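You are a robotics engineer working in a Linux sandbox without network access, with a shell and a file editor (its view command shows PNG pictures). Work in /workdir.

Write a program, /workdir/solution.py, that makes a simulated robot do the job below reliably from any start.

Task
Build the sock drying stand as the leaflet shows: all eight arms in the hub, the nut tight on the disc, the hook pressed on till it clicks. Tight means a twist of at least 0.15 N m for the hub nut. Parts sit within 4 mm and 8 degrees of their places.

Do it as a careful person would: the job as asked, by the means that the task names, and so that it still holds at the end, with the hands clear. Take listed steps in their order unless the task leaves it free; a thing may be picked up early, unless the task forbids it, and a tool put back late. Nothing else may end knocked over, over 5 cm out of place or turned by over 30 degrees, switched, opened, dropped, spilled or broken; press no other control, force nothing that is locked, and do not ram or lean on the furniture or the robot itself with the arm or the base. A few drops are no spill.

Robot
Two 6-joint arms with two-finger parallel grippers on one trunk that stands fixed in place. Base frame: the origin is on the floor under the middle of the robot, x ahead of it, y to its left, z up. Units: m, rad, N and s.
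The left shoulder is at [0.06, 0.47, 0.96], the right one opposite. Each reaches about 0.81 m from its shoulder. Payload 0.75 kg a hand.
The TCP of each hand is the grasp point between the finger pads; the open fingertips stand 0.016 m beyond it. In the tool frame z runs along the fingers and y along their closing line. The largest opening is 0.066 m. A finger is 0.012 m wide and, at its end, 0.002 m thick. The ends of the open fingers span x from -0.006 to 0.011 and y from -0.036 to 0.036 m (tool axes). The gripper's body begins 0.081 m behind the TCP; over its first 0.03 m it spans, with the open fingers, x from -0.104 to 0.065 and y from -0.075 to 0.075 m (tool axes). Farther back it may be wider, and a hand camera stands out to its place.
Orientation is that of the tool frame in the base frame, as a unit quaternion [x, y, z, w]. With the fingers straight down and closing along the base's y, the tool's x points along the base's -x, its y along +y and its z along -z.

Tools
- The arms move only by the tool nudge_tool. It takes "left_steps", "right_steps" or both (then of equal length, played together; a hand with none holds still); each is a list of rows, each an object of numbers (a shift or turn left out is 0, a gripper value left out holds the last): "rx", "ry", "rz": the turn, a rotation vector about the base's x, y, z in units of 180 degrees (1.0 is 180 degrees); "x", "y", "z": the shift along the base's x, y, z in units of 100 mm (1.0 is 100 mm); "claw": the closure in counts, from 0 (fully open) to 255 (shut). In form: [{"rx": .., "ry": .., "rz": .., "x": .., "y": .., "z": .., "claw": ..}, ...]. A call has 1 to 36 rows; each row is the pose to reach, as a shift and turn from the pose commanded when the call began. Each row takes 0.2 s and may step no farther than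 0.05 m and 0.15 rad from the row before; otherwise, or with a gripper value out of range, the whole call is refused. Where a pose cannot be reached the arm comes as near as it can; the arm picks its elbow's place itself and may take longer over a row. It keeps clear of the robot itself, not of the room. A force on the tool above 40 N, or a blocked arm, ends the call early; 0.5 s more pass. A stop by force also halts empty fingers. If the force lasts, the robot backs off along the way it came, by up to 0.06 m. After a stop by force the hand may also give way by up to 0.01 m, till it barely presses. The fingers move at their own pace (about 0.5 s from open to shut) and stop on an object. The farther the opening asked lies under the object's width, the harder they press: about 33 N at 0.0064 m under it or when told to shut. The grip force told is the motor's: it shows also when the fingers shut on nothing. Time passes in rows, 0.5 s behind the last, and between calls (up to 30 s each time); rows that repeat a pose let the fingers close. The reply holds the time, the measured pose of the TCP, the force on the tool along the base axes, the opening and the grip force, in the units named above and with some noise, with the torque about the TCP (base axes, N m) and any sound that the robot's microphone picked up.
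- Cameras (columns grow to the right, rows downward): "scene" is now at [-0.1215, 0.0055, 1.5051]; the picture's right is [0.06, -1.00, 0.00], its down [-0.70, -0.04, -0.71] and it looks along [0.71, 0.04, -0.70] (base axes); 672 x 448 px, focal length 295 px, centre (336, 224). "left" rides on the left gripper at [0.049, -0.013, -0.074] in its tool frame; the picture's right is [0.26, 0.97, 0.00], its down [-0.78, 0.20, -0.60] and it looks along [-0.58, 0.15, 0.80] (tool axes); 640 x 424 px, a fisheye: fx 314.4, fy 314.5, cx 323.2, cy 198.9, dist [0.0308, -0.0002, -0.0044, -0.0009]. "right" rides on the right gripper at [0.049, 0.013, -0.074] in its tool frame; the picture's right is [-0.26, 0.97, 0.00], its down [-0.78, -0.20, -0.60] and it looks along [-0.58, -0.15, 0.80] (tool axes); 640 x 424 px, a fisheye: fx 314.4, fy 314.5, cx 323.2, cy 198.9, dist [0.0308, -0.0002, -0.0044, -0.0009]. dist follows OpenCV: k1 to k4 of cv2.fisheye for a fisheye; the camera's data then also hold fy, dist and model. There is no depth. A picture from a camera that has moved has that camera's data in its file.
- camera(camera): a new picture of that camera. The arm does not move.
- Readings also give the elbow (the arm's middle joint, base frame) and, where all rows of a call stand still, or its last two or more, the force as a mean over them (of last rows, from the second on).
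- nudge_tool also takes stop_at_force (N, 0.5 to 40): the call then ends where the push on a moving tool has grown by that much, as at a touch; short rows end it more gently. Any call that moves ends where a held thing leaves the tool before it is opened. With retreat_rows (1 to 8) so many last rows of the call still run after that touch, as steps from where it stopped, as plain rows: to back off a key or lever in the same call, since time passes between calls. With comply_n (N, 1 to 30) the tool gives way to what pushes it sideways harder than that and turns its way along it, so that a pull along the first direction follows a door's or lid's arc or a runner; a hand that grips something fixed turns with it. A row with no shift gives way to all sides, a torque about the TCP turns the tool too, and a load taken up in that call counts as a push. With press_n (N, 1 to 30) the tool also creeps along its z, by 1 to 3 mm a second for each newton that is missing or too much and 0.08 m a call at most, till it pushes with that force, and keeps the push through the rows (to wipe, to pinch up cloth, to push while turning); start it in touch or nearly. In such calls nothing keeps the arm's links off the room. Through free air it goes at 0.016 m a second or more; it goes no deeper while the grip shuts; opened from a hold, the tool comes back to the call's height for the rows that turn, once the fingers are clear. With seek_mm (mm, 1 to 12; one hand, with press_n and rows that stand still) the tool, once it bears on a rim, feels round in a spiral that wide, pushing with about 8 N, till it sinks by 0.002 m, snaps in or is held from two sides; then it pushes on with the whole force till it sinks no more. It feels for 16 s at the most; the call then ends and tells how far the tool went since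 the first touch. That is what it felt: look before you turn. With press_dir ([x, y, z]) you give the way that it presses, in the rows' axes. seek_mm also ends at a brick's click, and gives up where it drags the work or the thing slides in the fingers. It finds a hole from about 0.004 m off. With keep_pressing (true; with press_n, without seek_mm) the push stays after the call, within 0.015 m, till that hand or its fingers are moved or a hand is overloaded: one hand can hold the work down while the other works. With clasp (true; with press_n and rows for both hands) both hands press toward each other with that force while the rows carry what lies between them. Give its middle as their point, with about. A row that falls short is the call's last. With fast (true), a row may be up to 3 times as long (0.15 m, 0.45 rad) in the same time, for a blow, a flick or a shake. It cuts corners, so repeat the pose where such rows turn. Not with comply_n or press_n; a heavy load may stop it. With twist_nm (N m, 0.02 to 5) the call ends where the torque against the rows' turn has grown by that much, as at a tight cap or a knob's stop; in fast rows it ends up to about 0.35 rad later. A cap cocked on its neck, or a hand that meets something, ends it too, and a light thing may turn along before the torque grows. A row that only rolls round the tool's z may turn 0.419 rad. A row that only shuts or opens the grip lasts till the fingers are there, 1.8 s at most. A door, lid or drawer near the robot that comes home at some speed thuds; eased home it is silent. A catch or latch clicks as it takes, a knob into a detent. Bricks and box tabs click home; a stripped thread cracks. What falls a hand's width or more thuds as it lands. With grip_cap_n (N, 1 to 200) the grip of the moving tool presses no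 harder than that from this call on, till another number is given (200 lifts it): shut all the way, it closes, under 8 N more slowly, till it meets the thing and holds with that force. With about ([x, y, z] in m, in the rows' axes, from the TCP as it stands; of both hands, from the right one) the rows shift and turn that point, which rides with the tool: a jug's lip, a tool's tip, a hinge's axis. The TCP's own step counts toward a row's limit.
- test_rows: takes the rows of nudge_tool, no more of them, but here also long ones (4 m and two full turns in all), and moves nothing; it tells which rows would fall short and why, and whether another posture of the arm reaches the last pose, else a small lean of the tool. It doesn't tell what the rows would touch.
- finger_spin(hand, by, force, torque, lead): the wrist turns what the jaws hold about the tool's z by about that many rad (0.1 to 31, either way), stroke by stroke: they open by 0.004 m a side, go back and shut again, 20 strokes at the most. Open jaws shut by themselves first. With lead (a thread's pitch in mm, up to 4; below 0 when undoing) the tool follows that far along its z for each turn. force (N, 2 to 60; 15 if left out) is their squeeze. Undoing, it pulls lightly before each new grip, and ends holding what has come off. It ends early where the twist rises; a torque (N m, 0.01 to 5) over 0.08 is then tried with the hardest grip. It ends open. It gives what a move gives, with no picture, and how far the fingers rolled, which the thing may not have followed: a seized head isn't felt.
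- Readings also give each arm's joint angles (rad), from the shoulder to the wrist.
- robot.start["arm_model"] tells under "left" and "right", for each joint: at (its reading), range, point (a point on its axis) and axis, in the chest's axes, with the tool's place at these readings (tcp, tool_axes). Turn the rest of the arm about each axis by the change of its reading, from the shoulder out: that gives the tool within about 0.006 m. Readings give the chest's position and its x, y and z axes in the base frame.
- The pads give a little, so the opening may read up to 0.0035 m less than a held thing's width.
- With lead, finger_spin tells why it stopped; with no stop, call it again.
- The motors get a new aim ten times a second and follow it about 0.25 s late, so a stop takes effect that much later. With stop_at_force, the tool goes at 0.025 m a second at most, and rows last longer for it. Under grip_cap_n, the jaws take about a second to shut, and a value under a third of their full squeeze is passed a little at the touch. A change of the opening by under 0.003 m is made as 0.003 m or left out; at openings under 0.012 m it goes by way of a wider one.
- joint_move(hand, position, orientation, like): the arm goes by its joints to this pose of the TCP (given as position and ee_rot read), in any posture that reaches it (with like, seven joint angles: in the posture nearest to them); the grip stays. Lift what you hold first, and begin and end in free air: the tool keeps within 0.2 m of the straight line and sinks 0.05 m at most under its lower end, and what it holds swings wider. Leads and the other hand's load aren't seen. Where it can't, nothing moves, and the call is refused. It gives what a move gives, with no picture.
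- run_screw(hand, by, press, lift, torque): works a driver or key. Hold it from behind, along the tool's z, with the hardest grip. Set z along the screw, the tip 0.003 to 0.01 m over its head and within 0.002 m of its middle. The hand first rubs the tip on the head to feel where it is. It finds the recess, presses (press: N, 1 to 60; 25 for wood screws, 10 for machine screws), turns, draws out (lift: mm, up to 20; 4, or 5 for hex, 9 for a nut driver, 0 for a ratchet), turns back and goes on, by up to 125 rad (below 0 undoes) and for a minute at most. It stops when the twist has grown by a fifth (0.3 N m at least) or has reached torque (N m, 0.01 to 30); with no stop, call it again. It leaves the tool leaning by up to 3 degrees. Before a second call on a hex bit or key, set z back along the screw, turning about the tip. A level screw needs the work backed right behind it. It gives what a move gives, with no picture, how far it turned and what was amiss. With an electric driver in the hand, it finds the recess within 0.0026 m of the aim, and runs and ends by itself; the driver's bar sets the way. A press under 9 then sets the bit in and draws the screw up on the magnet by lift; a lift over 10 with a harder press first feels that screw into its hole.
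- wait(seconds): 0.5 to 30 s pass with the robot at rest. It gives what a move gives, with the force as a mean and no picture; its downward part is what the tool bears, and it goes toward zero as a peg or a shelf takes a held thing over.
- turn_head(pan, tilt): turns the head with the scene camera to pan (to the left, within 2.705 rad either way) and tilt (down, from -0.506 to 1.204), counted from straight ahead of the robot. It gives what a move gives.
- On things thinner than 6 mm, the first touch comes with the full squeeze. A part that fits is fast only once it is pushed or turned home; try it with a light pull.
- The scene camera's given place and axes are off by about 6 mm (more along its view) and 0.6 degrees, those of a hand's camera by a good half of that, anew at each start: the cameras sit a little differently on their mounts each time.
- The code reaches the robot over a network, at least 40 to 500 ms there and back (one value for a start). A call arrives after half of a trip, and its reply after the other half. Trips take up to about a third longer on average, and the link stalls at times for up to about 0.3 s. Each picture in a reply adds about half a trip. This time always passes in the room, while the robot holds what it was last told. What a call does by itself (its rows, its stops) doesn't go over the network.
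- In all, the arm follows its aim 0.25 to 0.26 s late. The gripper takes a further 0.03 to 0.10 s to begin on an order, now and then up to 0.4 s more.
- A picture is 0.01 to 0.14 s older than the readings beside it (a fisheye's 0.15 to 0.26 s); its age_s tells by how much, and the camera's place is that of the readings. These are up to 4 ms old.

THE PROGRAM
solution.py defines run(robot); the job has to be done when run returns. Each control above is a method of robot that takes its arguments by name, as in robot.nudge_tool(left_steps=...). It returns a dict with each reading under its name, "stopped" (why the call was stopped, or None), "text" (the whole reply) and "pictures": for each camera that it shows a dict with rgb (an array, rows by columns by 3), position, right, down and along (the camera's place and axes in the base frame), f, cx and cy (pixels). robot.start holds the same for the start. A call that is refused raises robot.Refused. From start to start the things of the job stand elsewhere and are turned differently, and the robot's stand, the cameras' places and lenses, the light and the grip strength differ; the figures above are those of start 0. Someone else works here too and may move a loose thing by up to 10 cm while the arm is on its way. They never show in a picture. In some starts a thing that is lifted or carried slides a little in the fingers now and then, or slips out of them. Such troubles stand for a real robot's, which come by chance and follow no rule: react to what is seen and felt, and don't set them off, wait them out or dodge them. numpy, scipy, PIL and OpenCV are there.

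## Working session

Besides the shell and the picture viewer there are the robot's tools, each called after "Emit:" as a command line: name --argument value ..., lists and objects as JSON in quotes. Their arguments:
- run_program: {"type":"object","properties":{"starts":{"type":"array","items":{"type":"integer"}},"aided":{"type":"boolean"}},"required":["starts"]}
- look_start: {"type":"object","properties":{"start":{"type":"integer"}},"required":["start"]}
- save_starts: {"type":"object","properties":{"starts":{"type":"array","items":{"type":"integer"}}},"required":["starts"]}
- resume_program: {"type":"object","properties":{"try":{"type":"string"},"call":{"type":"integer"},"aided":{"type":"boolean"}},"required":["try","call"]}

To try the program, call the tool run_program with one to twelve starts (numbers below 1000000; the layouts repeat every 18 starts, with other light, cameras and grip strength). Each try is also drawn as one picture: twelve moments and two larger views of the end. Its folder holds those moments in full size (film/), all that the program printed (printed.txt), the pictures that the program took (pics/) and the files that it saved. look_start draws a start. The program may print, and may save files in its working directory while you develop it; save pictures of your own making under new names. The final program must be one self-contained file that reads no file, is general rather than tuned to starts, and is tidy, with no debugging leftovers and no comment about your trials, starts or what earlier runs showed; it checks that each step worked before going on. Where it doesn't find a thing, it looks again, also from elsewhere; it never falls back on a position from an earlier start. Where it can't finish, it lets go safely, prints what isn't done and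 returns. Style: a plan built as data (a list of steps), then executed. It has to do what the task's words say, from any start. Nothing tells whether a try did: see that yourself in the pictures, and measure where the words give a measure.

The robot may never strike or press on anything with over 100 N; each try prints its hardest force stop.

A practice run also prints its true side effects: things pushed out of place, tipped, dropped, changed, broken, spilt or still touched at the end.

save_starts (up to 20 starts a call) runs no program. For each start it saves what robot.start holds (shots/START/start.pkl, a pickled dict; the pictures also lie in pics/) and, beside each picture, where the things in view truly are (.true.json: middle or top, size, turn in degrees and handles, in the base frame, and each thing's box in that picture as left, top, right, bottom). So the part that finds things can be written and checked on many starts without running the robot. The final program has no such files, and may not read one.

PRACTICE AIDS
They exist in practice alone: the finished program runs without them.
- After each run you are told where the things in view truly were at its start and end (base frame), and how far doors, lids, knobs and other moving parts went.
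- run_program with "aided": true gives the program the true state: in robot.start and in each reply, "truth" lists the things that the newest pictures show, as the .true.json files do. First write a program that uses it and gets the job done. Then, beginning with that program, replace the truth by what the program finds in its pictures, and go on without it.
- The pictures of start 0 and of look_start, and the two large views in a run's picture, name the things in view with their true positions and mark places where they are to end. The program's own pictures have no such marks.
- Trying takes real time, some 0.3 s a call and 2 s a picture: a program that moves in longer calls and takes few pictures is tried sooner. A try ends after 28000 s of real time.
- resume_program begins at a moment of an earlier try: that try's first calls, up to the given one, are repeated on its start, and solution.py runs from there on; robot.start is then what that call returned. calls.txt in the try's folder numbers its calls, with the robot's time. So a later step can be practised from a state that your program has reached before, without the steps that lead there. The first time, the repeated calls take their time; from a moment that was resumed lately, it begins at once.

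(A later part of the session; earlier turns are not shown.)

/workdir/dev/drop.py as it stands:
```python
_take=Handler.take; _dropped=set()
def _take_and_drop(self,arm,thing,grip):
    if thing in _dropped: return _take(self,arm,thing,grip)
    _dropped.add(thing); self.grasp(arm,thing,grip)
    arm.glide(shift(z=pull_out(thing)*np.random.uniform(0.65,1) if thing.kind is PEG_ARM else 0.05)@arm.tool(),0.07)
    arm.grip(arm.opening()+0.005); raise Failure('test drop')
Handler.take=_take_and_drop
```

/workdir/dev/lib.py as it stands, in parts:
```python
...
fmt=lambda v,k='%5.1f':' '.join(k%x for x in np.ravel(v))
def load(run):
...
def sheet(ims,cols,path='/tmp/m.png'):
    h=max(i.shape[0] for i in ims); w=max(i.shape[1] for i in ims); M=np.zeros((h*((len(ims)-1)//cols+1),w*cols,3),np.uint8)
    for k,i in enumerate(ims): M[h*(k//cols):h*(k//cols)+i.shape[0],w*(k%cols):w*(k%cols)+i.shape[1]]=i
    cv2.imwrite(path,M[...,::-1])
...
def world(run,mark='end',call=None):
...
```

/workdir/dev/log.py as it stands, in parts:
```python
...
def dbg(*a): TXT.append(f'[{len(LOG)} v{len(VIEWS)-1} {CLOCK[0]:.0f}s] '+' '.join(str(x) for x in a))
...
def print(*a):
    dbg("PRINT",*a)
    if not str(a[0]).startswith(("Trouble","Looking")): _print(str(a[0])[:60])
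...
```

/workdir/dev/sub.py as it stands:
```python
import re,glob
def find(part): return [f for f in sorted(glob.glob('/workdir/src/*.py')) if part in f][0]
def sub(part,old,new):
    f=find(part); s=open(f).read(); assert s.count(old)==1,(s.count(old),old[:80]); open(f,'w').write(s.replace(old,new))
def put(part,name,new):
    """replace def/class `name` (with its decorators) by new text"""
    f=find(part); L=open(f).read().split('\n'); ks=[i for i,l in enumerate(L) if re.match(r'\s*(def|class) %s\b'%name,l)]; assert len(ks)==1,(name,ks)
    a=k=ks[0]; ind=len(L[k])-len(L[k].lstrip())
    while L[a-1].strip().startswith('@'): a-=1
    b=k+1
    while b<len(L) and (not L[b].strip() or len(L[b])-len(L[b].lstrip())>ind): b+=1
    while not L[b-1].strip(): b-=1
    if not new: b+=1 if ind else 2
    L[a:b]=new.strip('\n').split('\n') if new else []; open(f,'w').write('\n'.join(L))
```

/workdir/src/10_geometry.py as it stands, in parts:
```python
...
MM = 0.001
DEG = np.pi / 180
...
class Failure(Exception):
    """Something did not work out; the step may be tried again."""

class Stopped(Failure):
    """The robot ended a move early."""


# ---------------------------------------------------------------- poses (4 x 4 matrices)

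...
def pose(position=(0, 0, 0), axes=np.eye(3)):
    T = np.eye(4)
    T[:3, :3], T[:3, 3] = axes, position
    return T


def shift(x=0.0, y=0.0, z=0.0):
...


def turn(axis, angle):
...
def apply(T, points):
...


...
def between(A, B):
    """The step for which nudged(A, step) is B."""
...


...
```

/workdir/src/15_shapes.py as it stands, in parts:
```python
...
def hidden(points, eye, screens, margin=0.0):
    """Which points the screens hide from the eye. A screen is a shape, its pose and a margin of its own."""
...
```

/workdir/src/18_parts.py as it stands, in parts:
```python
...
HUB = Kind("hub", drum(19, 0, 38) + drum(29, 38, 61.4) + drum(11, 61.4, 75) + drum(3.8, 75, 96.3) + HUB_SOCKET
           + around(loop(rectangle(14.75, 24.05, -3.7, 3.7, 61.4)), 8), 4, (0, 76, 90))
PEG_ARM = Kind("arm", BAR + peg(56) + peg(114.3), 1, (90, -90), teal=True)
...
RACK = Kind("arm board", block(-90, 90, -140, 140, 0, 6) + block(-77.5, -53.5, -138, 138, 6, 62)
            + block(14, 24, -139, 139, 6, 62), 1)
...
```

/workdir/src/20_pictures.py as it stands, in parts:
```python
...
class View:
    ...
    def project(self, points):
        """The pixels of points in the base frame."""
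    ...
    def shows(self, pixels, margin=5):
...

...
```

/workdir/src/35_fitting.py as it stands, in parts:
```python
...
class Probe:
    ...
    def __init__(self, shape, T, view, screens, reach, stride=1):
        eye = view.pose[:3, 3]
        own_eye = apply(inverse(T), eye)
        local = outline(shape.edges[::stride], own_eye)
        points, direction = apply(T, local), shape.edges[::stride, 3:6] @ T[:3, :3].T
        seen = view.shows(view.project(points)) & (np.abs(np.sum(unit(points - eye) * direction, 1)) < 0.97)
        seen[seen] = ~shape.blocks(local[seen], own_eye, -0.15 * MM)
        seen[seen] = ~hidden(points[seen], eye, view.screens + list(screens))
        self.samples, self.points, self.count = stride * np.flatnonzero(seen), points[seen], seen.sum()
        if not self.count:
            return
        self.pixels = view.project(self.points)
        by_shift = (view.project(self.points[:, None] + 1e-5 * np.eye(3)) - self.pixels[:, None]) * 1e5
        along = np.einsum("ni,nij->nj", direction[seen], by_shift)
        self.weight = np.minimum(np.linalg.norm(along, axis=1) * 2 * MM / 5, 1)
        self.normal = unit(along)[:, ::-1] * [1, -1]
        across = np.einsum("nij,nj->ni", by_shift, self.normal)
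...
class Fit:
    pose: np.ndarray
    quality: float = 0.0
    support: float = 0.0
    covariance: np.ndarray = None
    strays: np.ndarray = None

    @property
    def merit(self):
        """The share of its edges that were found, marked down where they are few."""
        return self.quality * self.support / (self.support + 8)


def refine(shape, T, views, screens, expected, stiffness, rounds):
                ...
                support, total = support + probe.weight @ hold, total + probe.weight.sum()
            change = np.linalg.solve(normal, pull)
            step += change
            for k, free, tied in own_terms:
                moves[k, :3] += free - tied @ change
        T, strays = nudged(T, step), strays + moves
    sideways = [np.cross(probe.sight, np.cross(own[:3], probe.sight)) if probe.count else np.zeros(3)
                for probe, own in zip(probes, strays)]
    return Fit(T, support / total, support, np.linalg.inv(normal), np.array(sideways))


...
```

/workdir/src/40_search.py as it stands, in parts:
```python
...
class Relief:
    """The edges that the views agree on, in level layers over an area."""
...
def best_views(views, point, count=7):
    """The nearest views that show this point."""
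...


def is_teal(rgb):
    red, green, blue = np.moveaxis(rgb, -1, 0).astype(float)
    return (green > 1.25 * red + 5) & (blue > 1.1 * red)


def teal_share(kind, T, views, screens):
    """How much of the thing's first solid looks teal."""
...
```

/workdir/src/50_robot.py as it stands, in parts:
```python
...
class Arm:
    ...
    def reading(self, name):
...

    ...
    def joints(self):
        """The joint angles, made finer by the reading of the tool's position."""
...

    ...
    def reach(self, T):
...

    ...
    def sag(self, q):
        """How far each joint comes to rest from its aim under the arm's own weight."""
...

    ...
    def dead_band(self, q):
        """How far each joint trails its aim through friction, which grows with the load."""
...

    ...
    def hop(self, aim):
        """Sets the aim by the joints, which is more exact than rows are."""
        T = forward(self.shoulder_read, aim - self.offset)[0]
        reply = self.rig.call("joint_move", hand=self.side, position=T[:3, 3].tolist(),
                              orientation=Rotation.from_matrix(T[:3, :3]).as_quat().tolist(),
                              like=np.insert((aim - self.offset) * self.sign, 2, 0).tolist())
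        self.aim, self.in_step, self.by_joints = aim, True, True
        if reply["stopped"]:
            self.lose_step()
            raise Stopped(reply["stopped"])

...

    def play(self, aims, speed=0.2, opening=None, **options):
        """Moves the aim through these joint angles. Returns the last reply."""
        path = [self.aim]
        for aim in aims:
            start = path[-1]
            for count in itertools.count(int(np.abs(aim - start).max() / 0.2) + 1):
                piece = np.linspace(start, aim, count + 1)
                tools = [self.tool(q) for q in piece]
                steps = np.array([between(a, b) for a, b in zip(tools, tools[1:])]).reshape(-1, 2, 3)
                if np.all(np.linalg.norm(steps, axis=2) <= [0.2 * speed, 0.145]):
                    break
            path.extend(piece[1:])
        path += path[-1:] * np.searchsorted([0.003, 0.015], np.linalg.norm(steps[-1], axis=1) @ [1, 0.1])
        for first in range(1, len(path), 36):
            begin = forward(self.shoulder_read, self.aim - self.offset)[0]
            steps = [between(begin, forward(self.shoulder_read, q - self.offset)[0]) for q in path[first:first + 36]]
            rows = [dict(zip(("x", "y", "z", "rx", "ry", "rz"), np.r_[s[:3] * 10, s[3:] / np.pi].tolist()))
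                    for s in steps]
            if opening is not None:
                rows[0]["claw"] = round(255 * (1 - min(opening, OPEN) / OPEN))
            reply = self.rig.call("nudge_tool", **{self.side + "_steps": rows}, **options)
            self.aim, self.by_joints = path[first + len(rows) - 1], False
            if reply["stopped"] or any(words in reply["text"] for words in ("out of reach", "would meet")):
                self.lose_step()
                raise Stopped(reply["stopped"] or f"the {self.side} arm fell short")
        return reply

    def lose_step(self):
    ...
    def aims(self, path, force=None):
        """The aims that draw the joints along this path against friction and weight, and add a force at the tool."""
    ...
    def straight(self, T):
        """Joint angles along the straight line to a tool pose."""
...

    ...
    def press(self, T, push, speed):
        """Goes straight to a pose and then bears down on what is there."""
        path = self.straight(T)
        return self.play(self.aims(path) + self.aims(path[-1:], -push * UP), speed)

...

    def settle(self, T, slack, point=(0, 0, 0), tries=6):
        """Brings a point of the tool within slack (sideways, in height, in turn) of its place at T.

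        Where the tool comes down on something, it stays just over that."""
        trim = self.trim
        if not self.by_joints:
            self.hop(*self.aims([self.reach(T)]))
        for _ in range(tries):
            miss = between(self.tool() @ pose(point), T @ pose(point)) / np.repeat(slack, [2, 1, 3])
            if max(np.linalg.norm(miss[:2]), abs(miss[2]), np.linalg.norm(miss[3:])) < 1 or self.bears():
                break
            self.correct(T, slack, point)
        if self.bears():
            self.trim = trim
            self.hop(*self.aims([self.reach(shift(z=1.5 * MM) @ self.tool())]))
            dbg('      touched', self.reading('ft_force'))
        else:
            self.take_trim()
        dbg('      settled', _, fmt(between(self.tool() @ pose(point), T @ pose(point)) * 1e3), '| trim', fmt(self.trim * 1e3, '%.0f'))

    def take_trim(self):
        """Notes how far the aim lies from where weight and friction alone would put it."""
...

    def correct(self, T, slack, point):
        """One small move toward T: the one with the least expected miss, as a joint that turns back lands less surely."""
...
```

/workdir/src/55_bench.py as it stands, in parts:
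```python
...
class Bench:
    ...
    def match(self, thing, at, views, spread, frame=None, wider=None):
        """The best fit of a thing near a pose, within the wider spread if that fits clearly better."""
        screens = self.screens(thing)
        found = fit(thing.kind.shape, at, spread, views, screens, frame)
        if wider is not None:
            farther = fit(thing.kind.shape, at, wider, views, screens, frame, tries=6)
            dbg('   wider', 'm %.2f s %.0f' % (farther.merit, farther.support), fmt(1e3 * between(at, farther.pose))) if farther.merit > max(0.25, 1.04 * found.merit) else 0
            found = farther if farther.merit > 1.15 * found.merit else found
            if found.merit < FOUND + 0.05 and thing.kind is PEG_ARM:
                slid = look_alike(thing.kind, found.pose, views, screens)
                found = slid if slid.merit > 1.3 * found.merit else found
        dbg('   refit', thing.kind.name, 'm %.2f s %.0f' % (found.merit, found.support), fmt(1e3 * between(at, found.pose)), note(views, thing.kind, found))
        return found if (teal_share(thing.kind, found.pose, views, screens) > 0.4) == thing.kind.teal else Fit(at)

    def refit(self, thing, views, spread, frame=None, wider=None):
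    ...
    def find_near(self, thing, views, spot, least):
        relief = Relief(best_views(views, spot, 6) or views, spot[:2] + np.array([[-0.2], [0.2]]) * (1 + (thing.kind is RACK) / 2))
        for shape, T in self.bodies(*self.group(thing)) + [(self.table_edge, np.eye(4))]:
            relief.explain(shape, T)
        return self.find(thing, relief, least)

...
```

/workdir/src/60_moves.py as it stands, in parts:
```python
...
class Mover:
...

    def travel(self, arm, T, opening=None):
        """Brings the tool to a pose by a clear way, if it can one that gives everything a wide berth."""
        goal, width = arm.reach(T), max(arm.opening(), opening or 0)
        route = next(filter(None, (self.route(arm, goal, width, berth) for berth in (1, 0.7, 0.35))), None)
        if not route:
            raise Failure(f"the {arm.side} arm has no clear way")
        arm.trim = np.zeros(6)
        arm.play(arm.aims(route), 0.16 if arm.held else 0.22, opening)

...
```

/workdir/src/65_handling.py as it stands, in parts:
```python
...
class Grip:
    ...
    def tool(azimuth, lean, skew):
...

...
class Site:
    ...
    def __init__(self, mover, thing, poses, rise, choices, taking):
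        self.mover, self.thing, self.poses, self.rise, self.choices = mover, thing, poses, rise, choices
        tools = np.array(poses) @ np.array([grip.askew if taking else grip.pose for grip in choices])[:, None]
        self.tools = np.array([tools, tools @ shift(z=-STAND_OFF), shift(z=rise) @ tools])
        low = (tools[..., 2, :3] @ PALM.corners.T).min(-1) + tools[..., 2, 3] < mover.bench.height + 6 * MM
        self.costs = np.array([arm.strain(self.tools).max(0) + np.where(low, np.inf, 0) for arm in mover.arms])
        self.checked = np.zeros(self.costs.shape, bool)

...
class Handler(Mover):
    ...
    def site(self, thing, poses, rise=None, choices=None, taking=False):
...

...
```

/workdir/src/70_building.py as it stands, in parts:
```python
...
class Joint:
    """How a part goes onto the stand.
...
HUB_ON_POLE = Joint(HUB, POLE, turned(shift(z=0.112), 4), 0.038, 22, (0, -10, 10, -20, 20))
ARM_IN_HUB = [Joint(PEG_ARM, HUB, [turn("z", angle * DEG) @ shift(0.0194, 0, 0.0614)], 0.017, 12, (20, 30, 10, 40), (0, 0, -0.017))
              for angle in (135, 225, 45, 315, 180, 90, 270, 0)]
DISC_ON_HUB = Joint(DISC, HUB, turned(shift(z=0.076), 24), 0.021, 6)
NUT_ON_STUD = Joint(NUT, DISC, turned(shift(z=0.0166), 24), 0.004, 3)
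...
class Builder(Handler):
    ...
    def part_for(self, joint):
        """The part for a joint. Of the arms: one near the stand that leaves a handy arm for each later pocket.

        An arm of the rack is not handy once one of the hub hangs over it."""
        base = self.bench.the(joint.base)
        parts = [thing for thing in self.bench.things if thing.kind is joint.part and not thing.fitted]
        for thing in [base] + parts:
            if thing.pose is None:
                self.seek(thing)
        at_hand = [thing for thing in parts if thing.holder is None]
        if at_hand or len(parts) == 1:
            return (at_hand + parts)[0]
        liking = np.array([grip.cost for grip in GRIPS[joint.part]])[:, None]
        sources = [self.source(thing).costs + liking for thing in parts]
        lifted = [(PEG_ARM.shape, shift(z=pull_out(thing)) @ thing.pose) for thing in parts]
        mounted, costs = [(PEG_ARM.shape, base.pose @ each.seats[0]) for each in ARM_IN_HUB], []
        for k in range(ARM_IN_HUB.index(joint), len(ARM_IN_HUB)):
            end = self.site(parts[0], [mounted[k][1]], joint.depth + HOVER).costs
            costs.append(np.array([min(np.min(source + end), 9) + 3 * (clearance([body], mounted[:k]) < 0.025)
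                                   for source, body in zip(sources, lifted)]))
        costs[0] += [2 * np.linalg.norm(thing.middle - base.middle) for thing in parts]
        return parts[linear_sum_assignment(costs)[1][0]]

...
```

View /tmp/m.png

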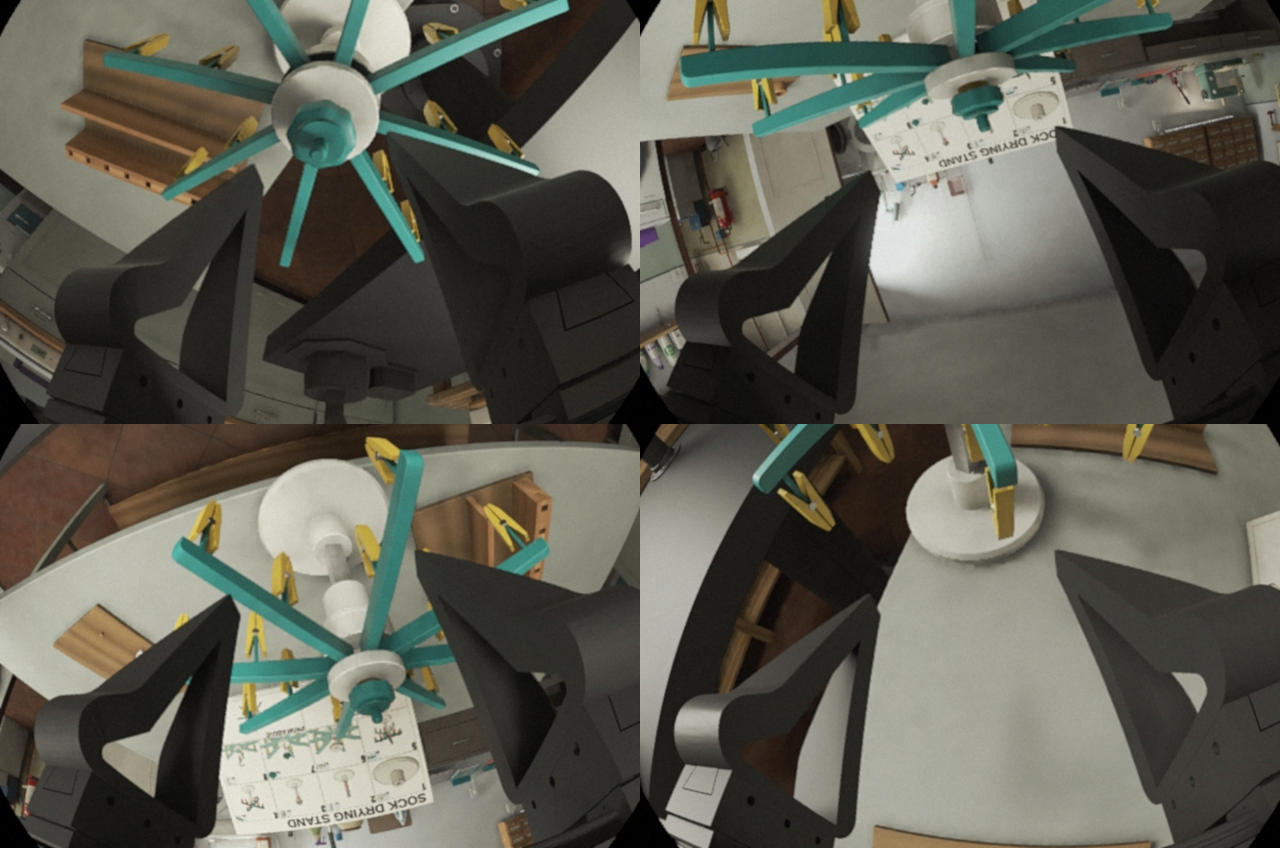

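```bash
cd /workdir && cat dev/calls.py | head -30; python3 - <<'E'
exec(open('/workdir/dev/lib.py').read())
L,V,D=load('033_start42'); w=world('033_start42','disc'); a=w.arms[1]
T0=None
for k in list(range(586,593))+list(range(597,602))+list(range(606,634)):
    c=L[k]
    if 'q' not in c: continue
    T=a.tool(c['q']); A=a.tool(c['aim']+c['sag']); tip=apply(T,[0,0,0.01])
    if T0 is None: T0=tip
    print(k+1,c['name'][:5],'tip',fmt((tip-T0)*1e3),'aim',fmt((apply(A,[0,0,0.01])-T0)*1e3),'lag',fmt((c['aim']+c['sag']-c['q'])*1e3,'%4.0f'),'F',fmt(c['r']['right_ft_force'],'%5.1f'),'w',c['r']['right_gripper_width'],'q6 %.2f'%c['q'][5])
print(fmt(a.dead_band(c['q'])*1e3), c['q'])
E
```

```text
exec(open('/workdir/dev/lib.py').read())
L,V,D=load(sys.argv[1]+'*'); a,b=map(int,sys.argv[2:4]); q0=None
for k in range(a-1,b):
    c=L[k]
    if 'aim' not in c: continue
    S=D['cal'][c['side']][2]
    if q0 is None: q0=c['q']; T0=forward(S,q0)[0]
    r=c['r']; print(k+1,'aim',fmt((c['aim']+c['sag']-q0)*1e3,'%4.0f'),'| q',fmt((c['q']-q0)*1e3,'%4.0f'),'| lag',fmt((c['aim']+c['sag']-c['q'])*1e3,'%3.0f'),'| tool',fmt(between(T0,forward(S,c['q'])[0])[:3]*1e3),'| cmd-tool',fmt(between(forward(S,c['q'])[0],forward(S,c['aim']+c['sag'])[0])[:3]*1e3,'%4.1f'),'F',fmt(r[c['side']+'_ft_force'],'%.0f'))
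587 joint tip   0.0   0.0   0.0 aim  -3.7   4.0   6.2 lag    7  -11    0    7   -7   14 F   8.4  10.1   5.3 w 0.0294 q6 1.71
588 nudge tip  -0.7   2.2   0.1 aim  -3.6   4.0   6.2 lag    7  -11   -1   -3    1    5 F   4.0   5.3   1.2 w 0.0405 q6 1.72
589 joint tip   0.2   2.5   3.6 aim  -1.3   5.2   0.2 lag    4   11   -7    2    1   -8 F  -7.1 -11.4  -3.1 w 0.0405 q6 -1.41
590 joint tip  -0.0   4.4   0.7 aim  -2.5   7.8  -2.8 lag    7    7   -1   -1   -6    3 F  -7.0 -11.2  -1.9 w 0.0405 q6 -1.41
591 joint tip  -1.6   6.3  -0.8 aim  -5.2   7.5  -3.0 lag    6    6   -4    2    9   -5 F   3.6   5.5   2.1 w 0.0405 q6 -1.41
592 joint tip  -2.3   2.1  -1.4 aim  -4.3   5.1  -1.6 lag    6    7  -11   -1    4    6 F  -6.1  -7.4  -2.2 w 0.0405 q6 -1.41
593 nudge tip  -2.4   2.0  -1.1 aim  -4.3   5.1  -1.6 lag    6    6  -10    1    2    5 F  -8.0 -10.5   0.1 w 0.0291 q6 -1.41
598 nudge tip  -2.4   2.6  -1.8 aim  -4.6   4.6  -4.7 lag    6    5    1   -3   -3    7 F  -3.1  -5.6  -0.4 w 0.0402 q6 1.73
599 joint tip  -2.2   5.3  -0.1 aim  -4.8   5.6   8.4 lag    4  -18    5    1    1   -8 F   7.9  11.7   0.9 w 0.0402 q6 -1.40
600 joint tip  -2.2   3.8  -0.1 aim  -4.6   3.8   8.2 lag    4  -18    6   -1    1   -1 F   5.8   8.7   0.0 w 0.0402 q6 -1.41
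601 joint tip  -1.5   4.6  -0.2 aim  -3.5   5.2   8.5 lag    4  -19    6   -2   -3    7 F   7.1   9.9   0.9 w 0.0402 q6 -1.41
602 nudge tip  -1.2   4.8   0.0 aim  -3.5   5.2   8.5 lag    4  -18    5    0   -1    7 F   7.8   9.7   0.1 w 0.0297 q6 -1.41
607 nudge tip  -0.4   3.6  -0.5 aim  -3.8   4.8   5.3 lag    6  -11    1    0    4    9 F   6.4   7.6   1.8 w 0.0402 q6 1.73
608 joint tip  -1.9   5.0   2.8 aim  -3.0   7.3  -0.6 lag    4    7   -2    0   -4   -7 F  -7.6 -10.4  -3.5 w 0.0402 q6 -1.40
609 joint tip  -0.8   5.8   1.9 aim  -1.9   6.1  -4.0 lag    3   11   -1   -4    3   -2 F  -3.0  -3.9  -0.2 w 0.0402 q6 -1.41
610 joint tip  -0.6   4.0  -0.9 aim  -2.6   4.7  -6.5 lag    3   11   -1    0    4    5 F   0.2  -2.1   1.2 w 0.0402 q6 -1.41
611 joint tip  -1.9   4.3  -1.7 aim  -4.2   5.6  -6.5 lag    4    9   -0    3    1   -5 F  -4.3  -6.4  -0.7 w 0.0402 q6 -1.41
612 nudge tip  -2.3   4.1  -2.1 aim  -4.2   5.6  -6.5 lag    3    7    1    5   -2   -5 F  -7.7 -12.1   0.0 w 0.0294 q6 -1.41
613 joint tip  -1.7   4.4  -2.3 aim  -4.6   5.1  -9.7 lag    3   11    4    6    1   16 F   0.2  -1.7   1.9 w 0.0291 q6 -0.64
614 joint tip  -0.5   3.2  -2.7 aim  -4.6   5.1  -9.7 lag    4   11    3   10    0   15 F  -4.8  -9.1   0.8 w 0.0291 q6 0.14
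615 joint tip  -0.2   1.9  -2.8 aim  -4.6   5.1  -9.7 lag    6    9    6   12   -7   13 F  -0.8  -3.8   2.3 w 0.0291 q6 0.93
616 joint tip  -0.6   2.5  -3.7 aim  -4.6   5.1  -9.7 lag    6    9    4    8   -4    8 F  -0.7  -3.1   1.2 w 0.0291 q6 1.72
617 nudge tip  -3.0   3.9  -3.6 aim  -4.6   5.1  -9.7 lag    3    9    3    0   -4    4 F  -5.8 -10.3  -1.0 w 0.0399 q6 1.73
618 joint tip  12.4  -7.2   0.4 aim  -4.3   3.4   2.5 lag   30   -6    3   15    1   -9 F  10.2   8.0   5.0 w 0.0399 q6 -1.41
619 joint tip   9.1  -3.2   1.7 aim -19.6  14.7   0.9 lag   53   -4    9   21   -4   -7 F   8.7   1.8   6.0 w 0.0399 q6 -1.41
620 joint tip  -4.5   7.2   4.8 aim -30.7  21.4  -2.0 lag   45    7    9   23    1   -1 F   9.3   3.8   8.2 w 0.0399 q6 -1.41
621 joint tip  -4.8   7.9   4.5 aim -23.8  16.1  -8.1 lag   30   14   15   19    1   -5 F   6.1   2.0   8.7 w 0.0402 q6 -1.41
622 nudge tip -22.5  16.8  -1.5 aim -23.7  16.1  -8.1 lag    1    7   10   -1   -3   -5 F  -1.3  -1.0   1.1 w 0.0 q6 -1.41
623 joint tip -23.8  14.5  -7.8 aim -24.0  15.5 -11.3 lag    2    5    2   -1   -5   11 F  -5.2  -9.0  -1.6 w 0.0 q6 -0.64
624 joint tip -23.8  14.2  -8.6 aim -24.0  15.5 -11.3 lag    2    5   -0   -1   -5    8 F  -6.5 -10.9  -1.3 w 0.0 q6 0.14
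625 joint tip -23.1  14.8  -8.1 aim -24.1  15.5 -11.3 lag    2    5    1    1   -2   11 F  -1.7  -2.8  -0.6 w 0.0 q6 0.93
626 joint tip -23.2  14.3  -8.1 aim -24.1  15.5 -11.3 lag    2    5    1    1   -4    5 F  -5.4  -9.0  -1.3 w 0.0 q6 1.72
627 nudge tip -24.0  15.0  -8.2 aim -24.0  15.5 -11.3 lag    2    5    1   -3   -3    3 F  -3.5  -5.2  -0.2 w 0.0399 q6 1.72
628 joint tip -27.8  19.4 -15.7 aim -18.6  13.7 -22.7 lag  -18   13    0   -4   -1   -9 F  -8.2  -9.3  -1.7 w 0.0399 q6 -1.41
629 joint tip -11.3  10.3  -8.0 aim   7.1  -2.5  -8.6 lag  -35    7  -11  -16   11    0 F  -9.2  -7.1  -4.4 w 0.0402 q6 -1.42
630 joint tip  -8.6   6.4  -2.6 aim  16.7  -8.8  -2.1 lag  -46    5   -9  -20   -1    7 F -13.3  -9.8  -5.7 w 0.0399 q6 -1.41
631 joint tip  -4.1   7.5  -1.9 aim  24.4 -10.3  -1.1 lag  -53    3   -7  -19   -3   -0 F -11.0  -4.9  -2.3 w 0.0399 q6 -1.41
632 nudge tip   7.6  -0.8  -0.6 aim  24.4 -10.3  -1.1 lag  -30    2   -2  -12   -9   -0 F  -7.7  -5.3   0.9 w 0.0 q6 -1.41
633 joint tip   8.9  -2.7  -1.0 aim  24.1 -10.7  -4.2 lag  -26    6    1  -11  -13    5 F -12.3 -11.9   0.1 w 0.0 q6 -0.63
634 joint tip   8.6  -1.0  -1.2 aim  24.1 -10.7  -4.2 lag  -27    4    4  -14   -9   11 F  -1.5   2.9   5.8 w 0.0 q6 0.15
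  4.2  12.3   7.7   2.2   2.3   4.3 [0.9547 0.6998 0.8075 0.0026 1.551  0.1487]
```

```bash
cd /workdir && sed -n '/STEP arm 4/,/STEP arm 5/p' runs/033_start39/dbg.txt | grep -Ev 'travel|settled|MARK|feel|\] $' | cut -c1-130 | sed 's/  */ /g' | head -60; python3 - <<'E'
exec(open('/workdir/dev/lib.py').read())
L,V,D=load('033_start39')
sheet([cv2.resize(V[n].rgb,(426,283)) for n in (73,74,75,79,80,81,87,88,89)],3)
E
```

```text
[246 v70 449s] STEP arm 4 into the hub
[246 v70 449s] fetch arm (0.39858714634437004, 0, 59, [0, 0])
[246 v70 449s] grasp arm left lean 10 x up 0.17 skew 0 cost 0.1
[250 v71 464s] refit arm m 0.59 s 46 -1.7 0.5 0.6 -1.7 -9.7 9.1 
[255 v71 470s] shut 0.0067 32.7 0.3 -0.8 -1.0 1.8 -2.3 -6.4
[260 v73 484s] refit arm m 0.50 s 110 -0.7 -0.7 0.7 -29.6 24.6 -2.2 
[260 v73 484s] refit hub m 0.63 s 193 0.5 0.7 0.1 -2.9 -7.0 -0.4 
[265 v75 488s] refit arm m 0.50 s 113 -0.2 -0.1 -0.1 -8.1 0.9 -2.8 
[265 v75 488s] PRINT Trouble with 'arm 4 into the hub': the arm is not to be seen in the fingers.
[266 v75 489s] PRINT The arm has slipped.
[291 v78 526s] refit arm m 0.01 s 5 -0.3 -1.7 1.3 16.9 -5.1 -8.8 
[291 v78 526s] refit arm m 0.01 s 6 0.3 1.4 -1.7 -13.1 -1.8 7.4 
[291 v78 526s] refit arm m 0.02 s 10 -1.4 1.8 -2.1 -23.0 5.1 26.5 
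[291 v78 526s] refit arm m 0.28 s 110 0.5 5.9 1.0 -25.4 -67.7 0.1 
[291 v78 526s] wider m 0.54 s 207 0.2 1.6 4.6 180.3 -2.0 7.7
[291 v78 526s] refit arm m 0.54 s 207 0.2 1.6 4.6 180.3 -2.0 7.7 
[291 v78 526s] search arm m 0.54 s 209 463.7 383.3 828.2 0.54
[291 v78 526s] fetch arm (0.344475287120087, 0, 66, [0, 0])
[291 v78 526s] grasp arm left lean 5 x up 0.09 skew 0 cost 0.0
[293 v79 532s] refit arm m 0.47 s 60 -0.2 0.9 0.3 6.3 7.3 6.3 
[298 v79 538s] shut 0.0067 33.1 -0.0 -0.1 0.0 5.6 2.5 -2.4
[303 v81 552s] refit arm m 0.52 s 114 -0.2 0.3 0.3 1.6 -8.7 -4.5 
[303 v81 552s] PRINT Trouble with 'arm 4 into the hub': the arm is not to be seen in the fingers.
[304 v81 554s] PRINT The arm has slipped.
[332 v84 593s] refit arm m 0.04 s 21 -1.8 -0.4 1.4 7.1 3.9 12.9 
[332 v84 593s] refit arm m 0.01 s 9 -1.4 -0.6 2.6 26.3 -2.2 12.5 
[332 v84 593s] refit arm m 0.02 s 14 -2.6 -1.8 0.1 2.1 -1.6 13.2 
[332 v84 593s] refit arm m 0.25 s 106 0.7 3.5 2.5 27.7 -50.9 -5.2 
[332 v84 593s] refit arm m 0.58 s 242 -0.9 -1.9 5.5 -7.7 -3.5 -10.0 
[332 v84 593s] search arm m 0.58 s 245 464.1 383.5 829.8 0.58
[332 v84 593s] fetch arm (0.3443356995792157, 0, 66, [0, 0])
[332 v84 593s] grasp arm left lean 5 x up 0.09 skew 0 cost 0.0
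[334 v85 600s] refit arm m 0.48 s 58 0.2 0.5 0.3 4.8 6.4 9.3 
[339 v85 607s] shut 0.007 33.1 -0.6 1.3 -0.7 2.8 6.5 -0.5
[344 v87 620s] refit arm m 0.52 s 114 -0.1 0.2 -0.1 3.8 -9.4 -2.4 
[344 v87 620s] refit hub m 0.62 s 182 0.2 -0.1 0.1 -0.5 -3.3 0.4 
[350 v89 625s] refit arm m 0.49 s 112 -0.1 -0.1 -0.1 -1.3 -2.0 -1.7 
[350 v89 625s] PRINT Trouble with 'arm 4 into the hub': the arm is not to be seen in the fingers.
[351 v89 627s] PRINT The arm has slipped.
[380 v92 668s] refit arm m 0.05 s 23 -2.3 -0.2 0.4 -0.9 1.0 20.8 
[380 v92 668s] refit arm m 0.01 s 7 -0.7 -0.6 2.8 25.9 -3.1 12.3 
[380 v92 668s] refit arm m 0.02 s 14 -2.3 -1.6 0.1 1.1 11.3 11.0 
[380 v92 668s] refit arm m 0.33 s 141 -4.6 -1.7 7.3 76.0 -44.0 54.3 
[380 v92 668s] refit arm m 0.58 s 245 -0.6 -1.2 3.9 -6.1 4.3 -4.1 
[380 v92 668s] search arm m 0.58 s 245 465.5 383.4 829.2 0.57
[380 v92 668s] fetch arm (0.34010090448140434, 0, 66, [0, 0])
[380 v92 668s] grasp arm left lean 5 x up 0.09 skew 0 cost 0.0
[382 v93 675s] refit arm m 0.49 s 56 -0.2 0.5 0.1 5.9 4.0 12.2 
[387 v93 681s] shut 0.0067 33.6 -1.0 0.0 -0.5 -1.0 0.1 0.5
[392 v95 695s] refit arm m 0.52 s 112 -0.2 0.2 0.1 7.2 -12.9 -3.0 
[392 v95 695s] refit hub m 0.61 s 175 -0.3 -0.2 -0.9 -0.8 0.6 0.0 
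[396 v97 698s] refit arm m 0.49 s 116 -0.1 0.0 0.1 -3.2 -0.4 -2.5 
[396 v97 698s] PRINT Trouble with 'arm 4 into the hub': the arm is not to be seen in the fingers.
[397 v97 699s] PRINT The arm has slipped.
[425 v100 739s] refit arm m 0.04 s 22 -2.4 0.4 -0.7 -15.8 13.8 30.7 
[425 v100 739s] refit arm m 0.01 s 9 -2.1 1.0 0.4 1.7 -3.4 11.2 
[425 v100 739s] refit arm m 0.03 s 18 -2.5 -2.0 0.5 5.7 2.1 25.4 
[425 v100 739s] refit arm m 0.34 s 145 -2.9 -0.8 7.8 82.4 -52.4 53.2 
[425 v100 739s] refit arm m 0.58 s 243 -0.9 -1.3 4.4 -12.7 -0.9 -5.8 
[425 v100 739s] search arm m 0.59 s 247 466.9 384.4 830.3 0.59
```

View /tmp/m.png

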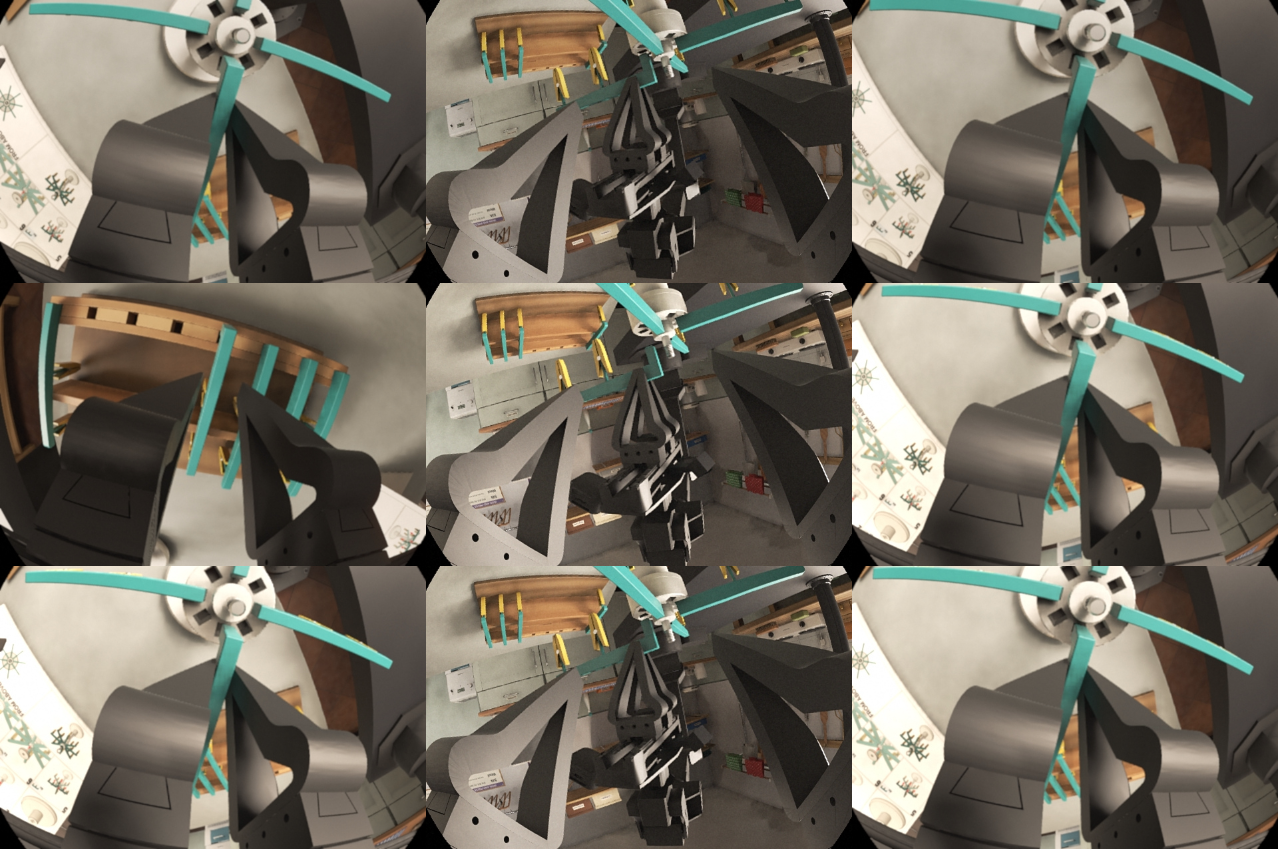

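```bash
cd /workdir && cat > dev/teal.py <<'E'
exec(open('/workdir/dev/lib.py').read())
KINDS={k.name:k for k in list(globals().values()) if isinstance(k,Kind)}
def colours(kind,T,v):
    hull=kind.shape.hulls[0]; mixes=np.random.default_rng(0).dirichlet(np.full(len(hull),3/len(hull)),40); P=apply(T,mixes@hull)
    px=v.project(P); seen=v.shows(px)&~hidden(P,v.pose[:3,3],v.screens)
    return v.rgb[tuple(np.rint(px[seen]).astype(int).T[::-1])].astype(float)
OUT=[]
for d in sorted(glob.glob('/workdir/runs/03[1-3]*')):
    try: L,V,D=load(d.split('/')[-1])
    except Exception: continue
    for v in V:
        for k,T,m in v.fits:
            if k in KINDS: OUT.append((d[-11:],v.camera,v.n,k,m,colours(KINDS[k],v.pose@T,v)))
pickle.dump(OUT,open('/tmp/teal.pkl','wb'))
E
python3 dev/teal.py; python3 - <<'E'
exec(open('/workdir/dev/lib.py').read())
O=pickle.load(open('/tmp/teal.pkl','rb'))
for o in O:
    if o[0].endswith('39') and o[2] in (72,73,74,75,80,81) and o[3]=='arm': print(o[:5],len(o[5]),is_teal(o[5]).mean(),np.median(o[5],0))
for r in sorted({o[0] for o in O}):
    s=r
    for cam in ('left','right'):
        for ks in (('arm',),('nut',),('hub','disc','foot','pole','hook')):
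            C=[o[5] for o in O if o[0]==r and o[1]==cam and o[3] in ks and o[4]>0.35]
            if not C: s+='      -      '; continue
            C=np.vstack(C); s+=' %.2f(%.2f %.2f)'%(is_teal(C).mean(),*np.median((C[:,1:]+1)/(C[:,:1]+1),0))
        s+=' |'
    print(s)
E
```

```text
('033_start39', 'right', 72, 'arm', np.float64(0.49700637830023603)) 26 0.3076923076923077 [69.5 91.  79.5]
('033_start39', 'left', 73, 'arm', np.float64(0.49700637830023603)) 2 1.0 [ 78.5 155.5 141.5]
('033_start39', 'right', 74, 'arm', np.float64(0.5021094047345566)) 26 0.11538461538461539 [70. 90. 78.]
('033_start39', 'left', 75, 'arm', np.float64(0.5021094047345566)) 3 1.0 [ 79. 156. 142.]
('033_start39', 'right', 80, 'arm', np.float64(0.5203543157891056)) 26 0.34615384615384615 [75. 99. 86.]
('033_start39', 'left', 81, 'arm', np.float64(0.5203543157891056)) 2 1.0 [ 93. 181. 165.]
031_start24 0.99(1.95 1.77) 0.95(1.87 1.68) 0.01(1.00 0.89) | 0.99(1.84 1.67) 0.96(1.74 1.58) 0.07(0.95 0.84) |
031_start28 0.98(1.81 1.67) 0.99(1.95 1.79) 0.00(0.98 0.89) | 0.97(1.86 1.76) 0.99(1.67 1.55) 0.14(0.97 0.91) |
031_start29 0.94(1.75 1.53) 0.95(1.76 1.51) 0.01(0.92 0.81) | 0.97(1.75 1.60) 0.93(1.81 1.67) 0.03(0.95 0.85) |
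031_start30 0.98(1.82 1.69) 0.95(1.84 1.67) 0.00(0.97 0.89) | 0.99(1.82 1.68) 0.95(1.66 1.54) 0.08(0.99 0.91) |
031_start31 0.98(1.86 1.79)      -       0.00(0.95 0.90) | 0.98(1.80 1.67)      -       0.00(0.93 0.84) |
031_start32 0.98(1.81 1.64) 0.98(1.77 1.59) 0.01(0.91 0.81) | 1.00(1.95 1.80) 0.98(1.79 1.66) 0.05(0.95 0.85) |
031_start33 0.95(1.73 1.54) 0.95(1.73 1.50) 0.03(0.90 0.79) | 0.98(1.76 1.65) 0.95(1.68 1.55) 0.02(0.94 0.85) |
031_start34 0.98(1.85 1.65) 0.98(1.89 1.68) 0.00(0.97 0.85) | 0.96(1.74 1.53) 0.98(1.80 1.62) 0.08(0.93 0.81) |
031_start35 0.90(1.67 1.48) 0.97(1.82 1.62) 0.01(0.95 0.84) | 0.91(1.58 1.40) 0.86(1.62 1.44) 0.02(0.92 0.80) |
032_start22 0.99(2.00 1.94) 0.99(1.86 1.80) 0.02(0.96 0.91) | 0.98(1.91 1.86) 1.00(1.86 1.82) 0.11(0.98 0.93) |
032_start31 0.98(1.84 1.77) 1.00(1.88 1.79) 0.01(0.96 0.91) | 0.99(1.84 1.71) 0.99(1.78 1.69) 0.04(0.94 0.85) |
032_start34 0.98(1.84 1.64) 0.98(1.88 1.67) 0.00(0.96 0.85) | 0.97(1.76 1.55) 0.99(1.83 1.67) 0.14(0.93 0.81) |
032_start36 0.99(2.00 1.90) 1.00(1.94 1.83) 0.02(0.98 0.90) | 1.00(1.94 1.84) 0.86(1.88 1.79) 0.14(0.97 0.91) |
032_start37 1.00(2.10 2.11) 0.99(2.04 2.04) 0.01(1.05 1.03) | 1.00(1.99 1.92) 1.00(1.90 1.84) 0.13(0.98 0.94) |
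032_start45 0.98(1.96 1.90) 0.98(1.86 1.78) 0.00(0.99 0.94) | 0.98(1.91 1.84) 0.98(2.00 1.90) 0.03(0.94 0.89) |
032_start49 0.91(1.71 1.50) 0.95(1.78 1.50) 0.00(0.90 0.77) | 0.99(1.75 1.56) 0.93(1.66 1.49) 0.05(0.96 0.84) |
033_start38 0.96(1.93 1.79) 0.95(1.94 1.76) 0.05(0.97 0.87) | 0.98(1.82 1.72) 0.81(1.65 1.56) 0.06(0.97 0.88) |
033_start39 0.99(1.86 1.69) 0.98(1.74 1.55) 0.01(0.93 0.84) | 0.77(1.68 1.52) 0.98(1.93 1.78) 0.03(0.94 0.84) |
033_start41 0.99(1.89 1.71) 0.98(1.91 1.74) 0.02(0.95 0.85) | 1.00(1.96 1.80) 0.99(1.89 1.75) 0.09(1.00 0.91) |
033_start42 0.99(1.94 1.76) 0.99(1.77 1.61) 0.01(0.96 0.87) | 1.00(2.06 1.89) 1.00(1.90 1.73) 0.07(0.98 0.88) |
033_start43 0.99(1.88 1.79) 1.00(2.09 2.03) 0.00(1.02 0.98) | 0.98(1.90 1.84) 1.00(1.94 1.93) 0.12(1.05 1.01) |
033_start44 0.98(1.87 1.78) 0.98(1.82 1.72) 0.01(0.98 0.94) | 1.00(2.02 1.93) 0.76(1.95 1.93) 0.13(0.99 0.95) |
033_start47 0.95(1.80 1.71) 0.97(1.89 1.78) 0.00(0.96 0.89) | 0.97(1.69 1.57) 0.95(1.75 1.65) 0.04(0.92 0.83) |
```

```bash
cd /workdir && python3 - <<'E'
import glob,re,numpy as np
R=[]
for f in sorted(glob.glob('runs/03[0-3]*/dbg.txt')):
    step=''
    for l in open(f):
        if 'STEP' in l: step=l.split('STEP ')[1][:6].strip()
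        if 'settled' in l:
            a,b=l.split('settled')[1].split('| trim'); m=np.array(re.findall(r'-?\d+\.\d',a),float); t=np.array(b.split(),float)
            R.append((f[5:16],step,l.split()[0],m,t))
M=np.array([r[3] for r in R if 'start42' not in r[0]]); T=np.array([r[4] for r in R if 'start42' not in r[0]])
print(len(M)); print(np.percentile(np.abs(T),[50,90,99,99.9,100],axis=0)); print(np.percentile(np.abs(M),[50,90,99,99.9,100],axis=0))
for r in R:
    if 'start42' not in r[0] and (np.abs(r[4]).max()>22 or np.linalg.norm(r[3][:3])>5): print(*r)
E
grep -h " roll 16" runs/03[1-3]*/dbg.txt | awk '{print $7,$8,$9,$10}' | python3 -c "
import sys,numpy as np
A=np.array([l.split() for l in sys.stdin],float); A=A[A[:,3]>0.01]; print(len(A)); print(np.percentile(A,[0,1,10,50,90,99,100],axis=0))"
```

```text
1788
[[ 1.     3.     3.     2.     2.     2.   ]
 [ 2.     6.     6.     5.     6.     6.   ]
 [ 4.     9.    10.     9.     9.    10.   ]
 [ 6.426 12.    13.213 11.213 11.    14.   ]
 [ 9.    12.    16.    13.    12.    15.   ]]
[[ 0.4     0.4     0.6     2.5     2.5     2.2   ]
 [ 1.      1.      1.6     7.7     7.1     5.63  ]
 [ 1.8     1.9     2.513  16.313  13.826   8.9   ]
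 [ 2.8426  2.5639  3.6278 22.0455 17.1426 12.9408]
 [ 3.      2.9     5.     25.1    18.     15.7   ]]
031_start30 hook p [636 [-0.8  2.  -5.  -7.9  1.8  5.1] [ 1. -1.  3. -2. -2.  4.]
265
[[-6.       -5.       -4.4       0.0289  ]
 [-3.6      -4.172    -3.108     0.0289  ]
 [-2.3      -2.06     -1.8       0.029   ]
 [-1.        0.1      -0.4       0.0292  ]
 [ 0.6       1.2       0.76      0.0299  ]
 [ 1.7       1.836     1.736     0.030136]
 [ 1.8       2.1       2.        0.0303  ]]
```

```bash
cd /workdir && cp -r src /tmp/src_033 && python3 - <<'E'
exec(open('dev/sub.py').read())
# tidy
sub('10_','''

class Stopped(Failure):
    """The robot ended a move early."""
''','')
sub('50_','raise Stopped(reply["stopped"])','raise Failure(reply["stopped"])')
sub('50_','raise Stopped(reply["stopped"] or','raise Failure(reply["stopped"] or')
sub('35_','    covariance: np.ndarray = None\n','')
sub('35_','support, np.linalg.inv(normal), np.array(sideways))','support, np.array(sideways))')
sub('35_','self.samples, self.points, self.count = stride * np.flatnonzero(seen), points[seen], seen.sum()','self.points, self.count = points[seen], seen.sum()')
sub('50_','''opening=None, **options):
        """Moves the aim through these joint angles. Returns the last reply."""''','''opening=None):
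        """Moves the aim through these joint angles."""''')
sub('50_','**{self.side + "_steps": rows}, **options)','**{self.side + "_steps": rows})')
sub('50_','''arm fell short")
        return reply
''','''arm fell short")
''')
put('50_','glide','''
    def glide(self, T, speed=0.12, force=None):
        self.play(self.aims(self.straight(T), force), speed)
''')
sub('50_','        return self.play(self.aims(path) + self.aims(path[-1:]','        self.play(self.aims(path) + self.aims(path[-1:]')
put('50_','grip','''
    def grip(self, opening):
        self.play([self.aim], opening=opening)
''')
sub('65_','self.mover, self.thing, self.poses, self.rise, self.choices = mover, thing, poses, rise, choices','self.mover, self.thing, self.poses, self.choices = mover, thing, poses, choices')
sub('55_','''        relief = Relief(best_views(views, spot, 6) or views, spot[:2] + np.array([[-0.2], [0.2]]) * (1 + (thing.kind is RACK) / 2))
''','''        extent = 0.3 if thing.kind is RACK else 0.2
        relief = Relief(best_views(views, spot, 6) or views, np.array([spot[:2] - extent, spot[:2] + extent]))
''')
sub('70_','''ARM_IN_HUB = [Joint(PEG_ARM, HUB, [turn("z", angle * DEG) @ shift(0.0194, 0, 0.0614)], 0.017, 12, (20, 30, 10, 40), (0, 0, -0.017))
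              for angle in (135, 225, 45, 315, 180, 90, 270, 0)]
''','''POCKETS = [turn("z", angle * DEG) @ shift(0.0194, 0, 0.0614) for angle in (135, 225, 45, 315, 180, 90, 270, 0)]
ARM_IN_HUB = [Joint(PEG_ARM, HUB, [pocket], 0.017, 12, (20, 30, 10, 40), (0, 0, -0.017)) for pocket in POCKETS]
''')
sub('70_','[(PEG_ARM.shape, base.pose @ each.seats[0]) for each in ARM_IN_HUB], []','[(PEG_ARM.shape, base.pose @ pocket) for pocket in POCKETS], []')
sub('70_','for k in range(ARM_IN_HUB.index(joint), len(ARM_IN_HUB)):\n            end = self.site(parts[0], [mounted[k][1]]','for k in range(ARM_IN_HUB.index(joint), len(POCKETS)):\n            end = self.site(parts[0], [base.pose @ POCKETS[k]]')
# colour
sub('40_','return (green > 1.25 * red + 5) & (blue > 1.1 * red)','return (green > 1.16 * red + 5) & (blue > 1.02 * red)')
sub('55_','''        return found if (teal_share(thing.kind, found.pose, views, screens) > 0.4) == thing.kind.teal else Fit(at)
''','''        share = teal_share(thing.kind, found.pose, views, screens)
        return found if (share > 0.25 if thing.kind.teal else share < 0.55) else Fit(at)
''')
# blocked hand
put('50_','bears','')
put('50_','settle','''
    def settle(self, T, slack, point=(0, 0, 0), tries=6):
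        """Brings a point of the tool within slack (sideways, in height, in turn) of its place at T.

        Where the tool meets something, it stays just over that."""
        trim = self.trim
        if not self.by_joints:
            self.hop(*self.aims([self.reach(T)]))
        for _ in range(tries):
            miss = between(self.tool() @ pose(point), T @ pose(point)) / np.repeat(slack, [2, 1, 3])
            if max(np.linalg.norm(miss[:2]), abs(miss[2]), np.linalg.norm(miss[3:])) < 1 or self.is_blocked():
                break
            self.correct(T, slack, point)
        self.trim = self.lag()
        if self.is_blocked():
            dbg('      touched', self.reading('ft_force'), fmt(self.trim * 1e3, '%.0f'))
            self.trim = trim
            self.hop(*self.aims([self.reach(shift(z=1.5 * MM) @ self.tool())]))
        dbg('      settled', _, fmt(between(self.tool() @ pose(point), T @ pose(point)) * 1e3), '| trim', fmt(self.trim * 1e3, '%.0f'))
''')
put('50_','take_trim','''
    def lag(self):
        """How far the aim lies from where weight and friction alone would put it."""
        q = self.joints()
        return self.aim - (q - self.sag(q) + self.way * self.dead_band(q))

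    def is_blocked(self):
        return self.reading("ft_force")[2] > 9 or np.abs(self.lag()).max() > 0.024
''')
sub('50_','''        self.take_trim()
        self.hop(*self.aims([q + min''','''        self.trim = self.lag()
        self.hop(*self.aims([q + min''')
E
grep -n "bears\|take_trim\|Stopped" src/*.py dev/log.py dev/drop.py
python3 - <<'E'
# how large is lag() after each hop of a settle in the logs (not only at the end)?
exec(open('/workdir/dev/lib.py').read())
import re
A=[]
for run in ('033_start38','033_start41','033_start44','032_start36','032_start37','032_start22','032_start45','033_start47'):
    d=pickle.load(open(f'/workdir/runs/{run}/log.pkl','rb')); L=d['log']; w=world(run)
    for l in open(f'/workdir/runs/{run}/dbg.txt'):
        if 'settled' in l:
            k=int(l[1:].split()[0])-1; n=int(l.split('settled')[1].split()[0])
            for j in range(k,k-n-2,-1):
                c=L[j]
                if c['name']!='joint_move': break
                a=w.rig.arms[c['side']]; A.append(np.r_[c['aim']-(c['q']-c['sag']+c['way']*a.dead_band(c['q'])),c['r'][c['side']+'_ft_force'][2]/1e3])
                if np.abs(A[-1][:6]).max()>0.02: print(run,j+1,fmt(A[-1]*1e3))
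A=np.abs(A)*1e3; print(len(A)); print(np.percentile(A,[50,90,99,99.9,100],axis=0))
E
```

```text
src/50_robot.py:166:        """Goes straight to a pose and then bears down on what is there."""
src/70_building.py:335:        """Takes the hook from above, if it can with the fingertips on its sleeve, and bears down harder till it clicks."""
1160
[[ 0.8465  3.4175  3.0481  2.1286  2.6409  2.2221  1.9   ]
 [ 2.4087  6.8622  6.7713  5.0327  6.2057  5.8712  3.3   ]
 [ 4.9034  9.5824 10.3522  9.8365  8.8588 10.5134  5.241 ]
 [ 7.9899 11.7535 11.3935 12.533  10.689  14.1394  9.9   ]
 [11.7412 12.3207 13.3729 15.7547 13.3811 14.6222 11.7   ]]
```

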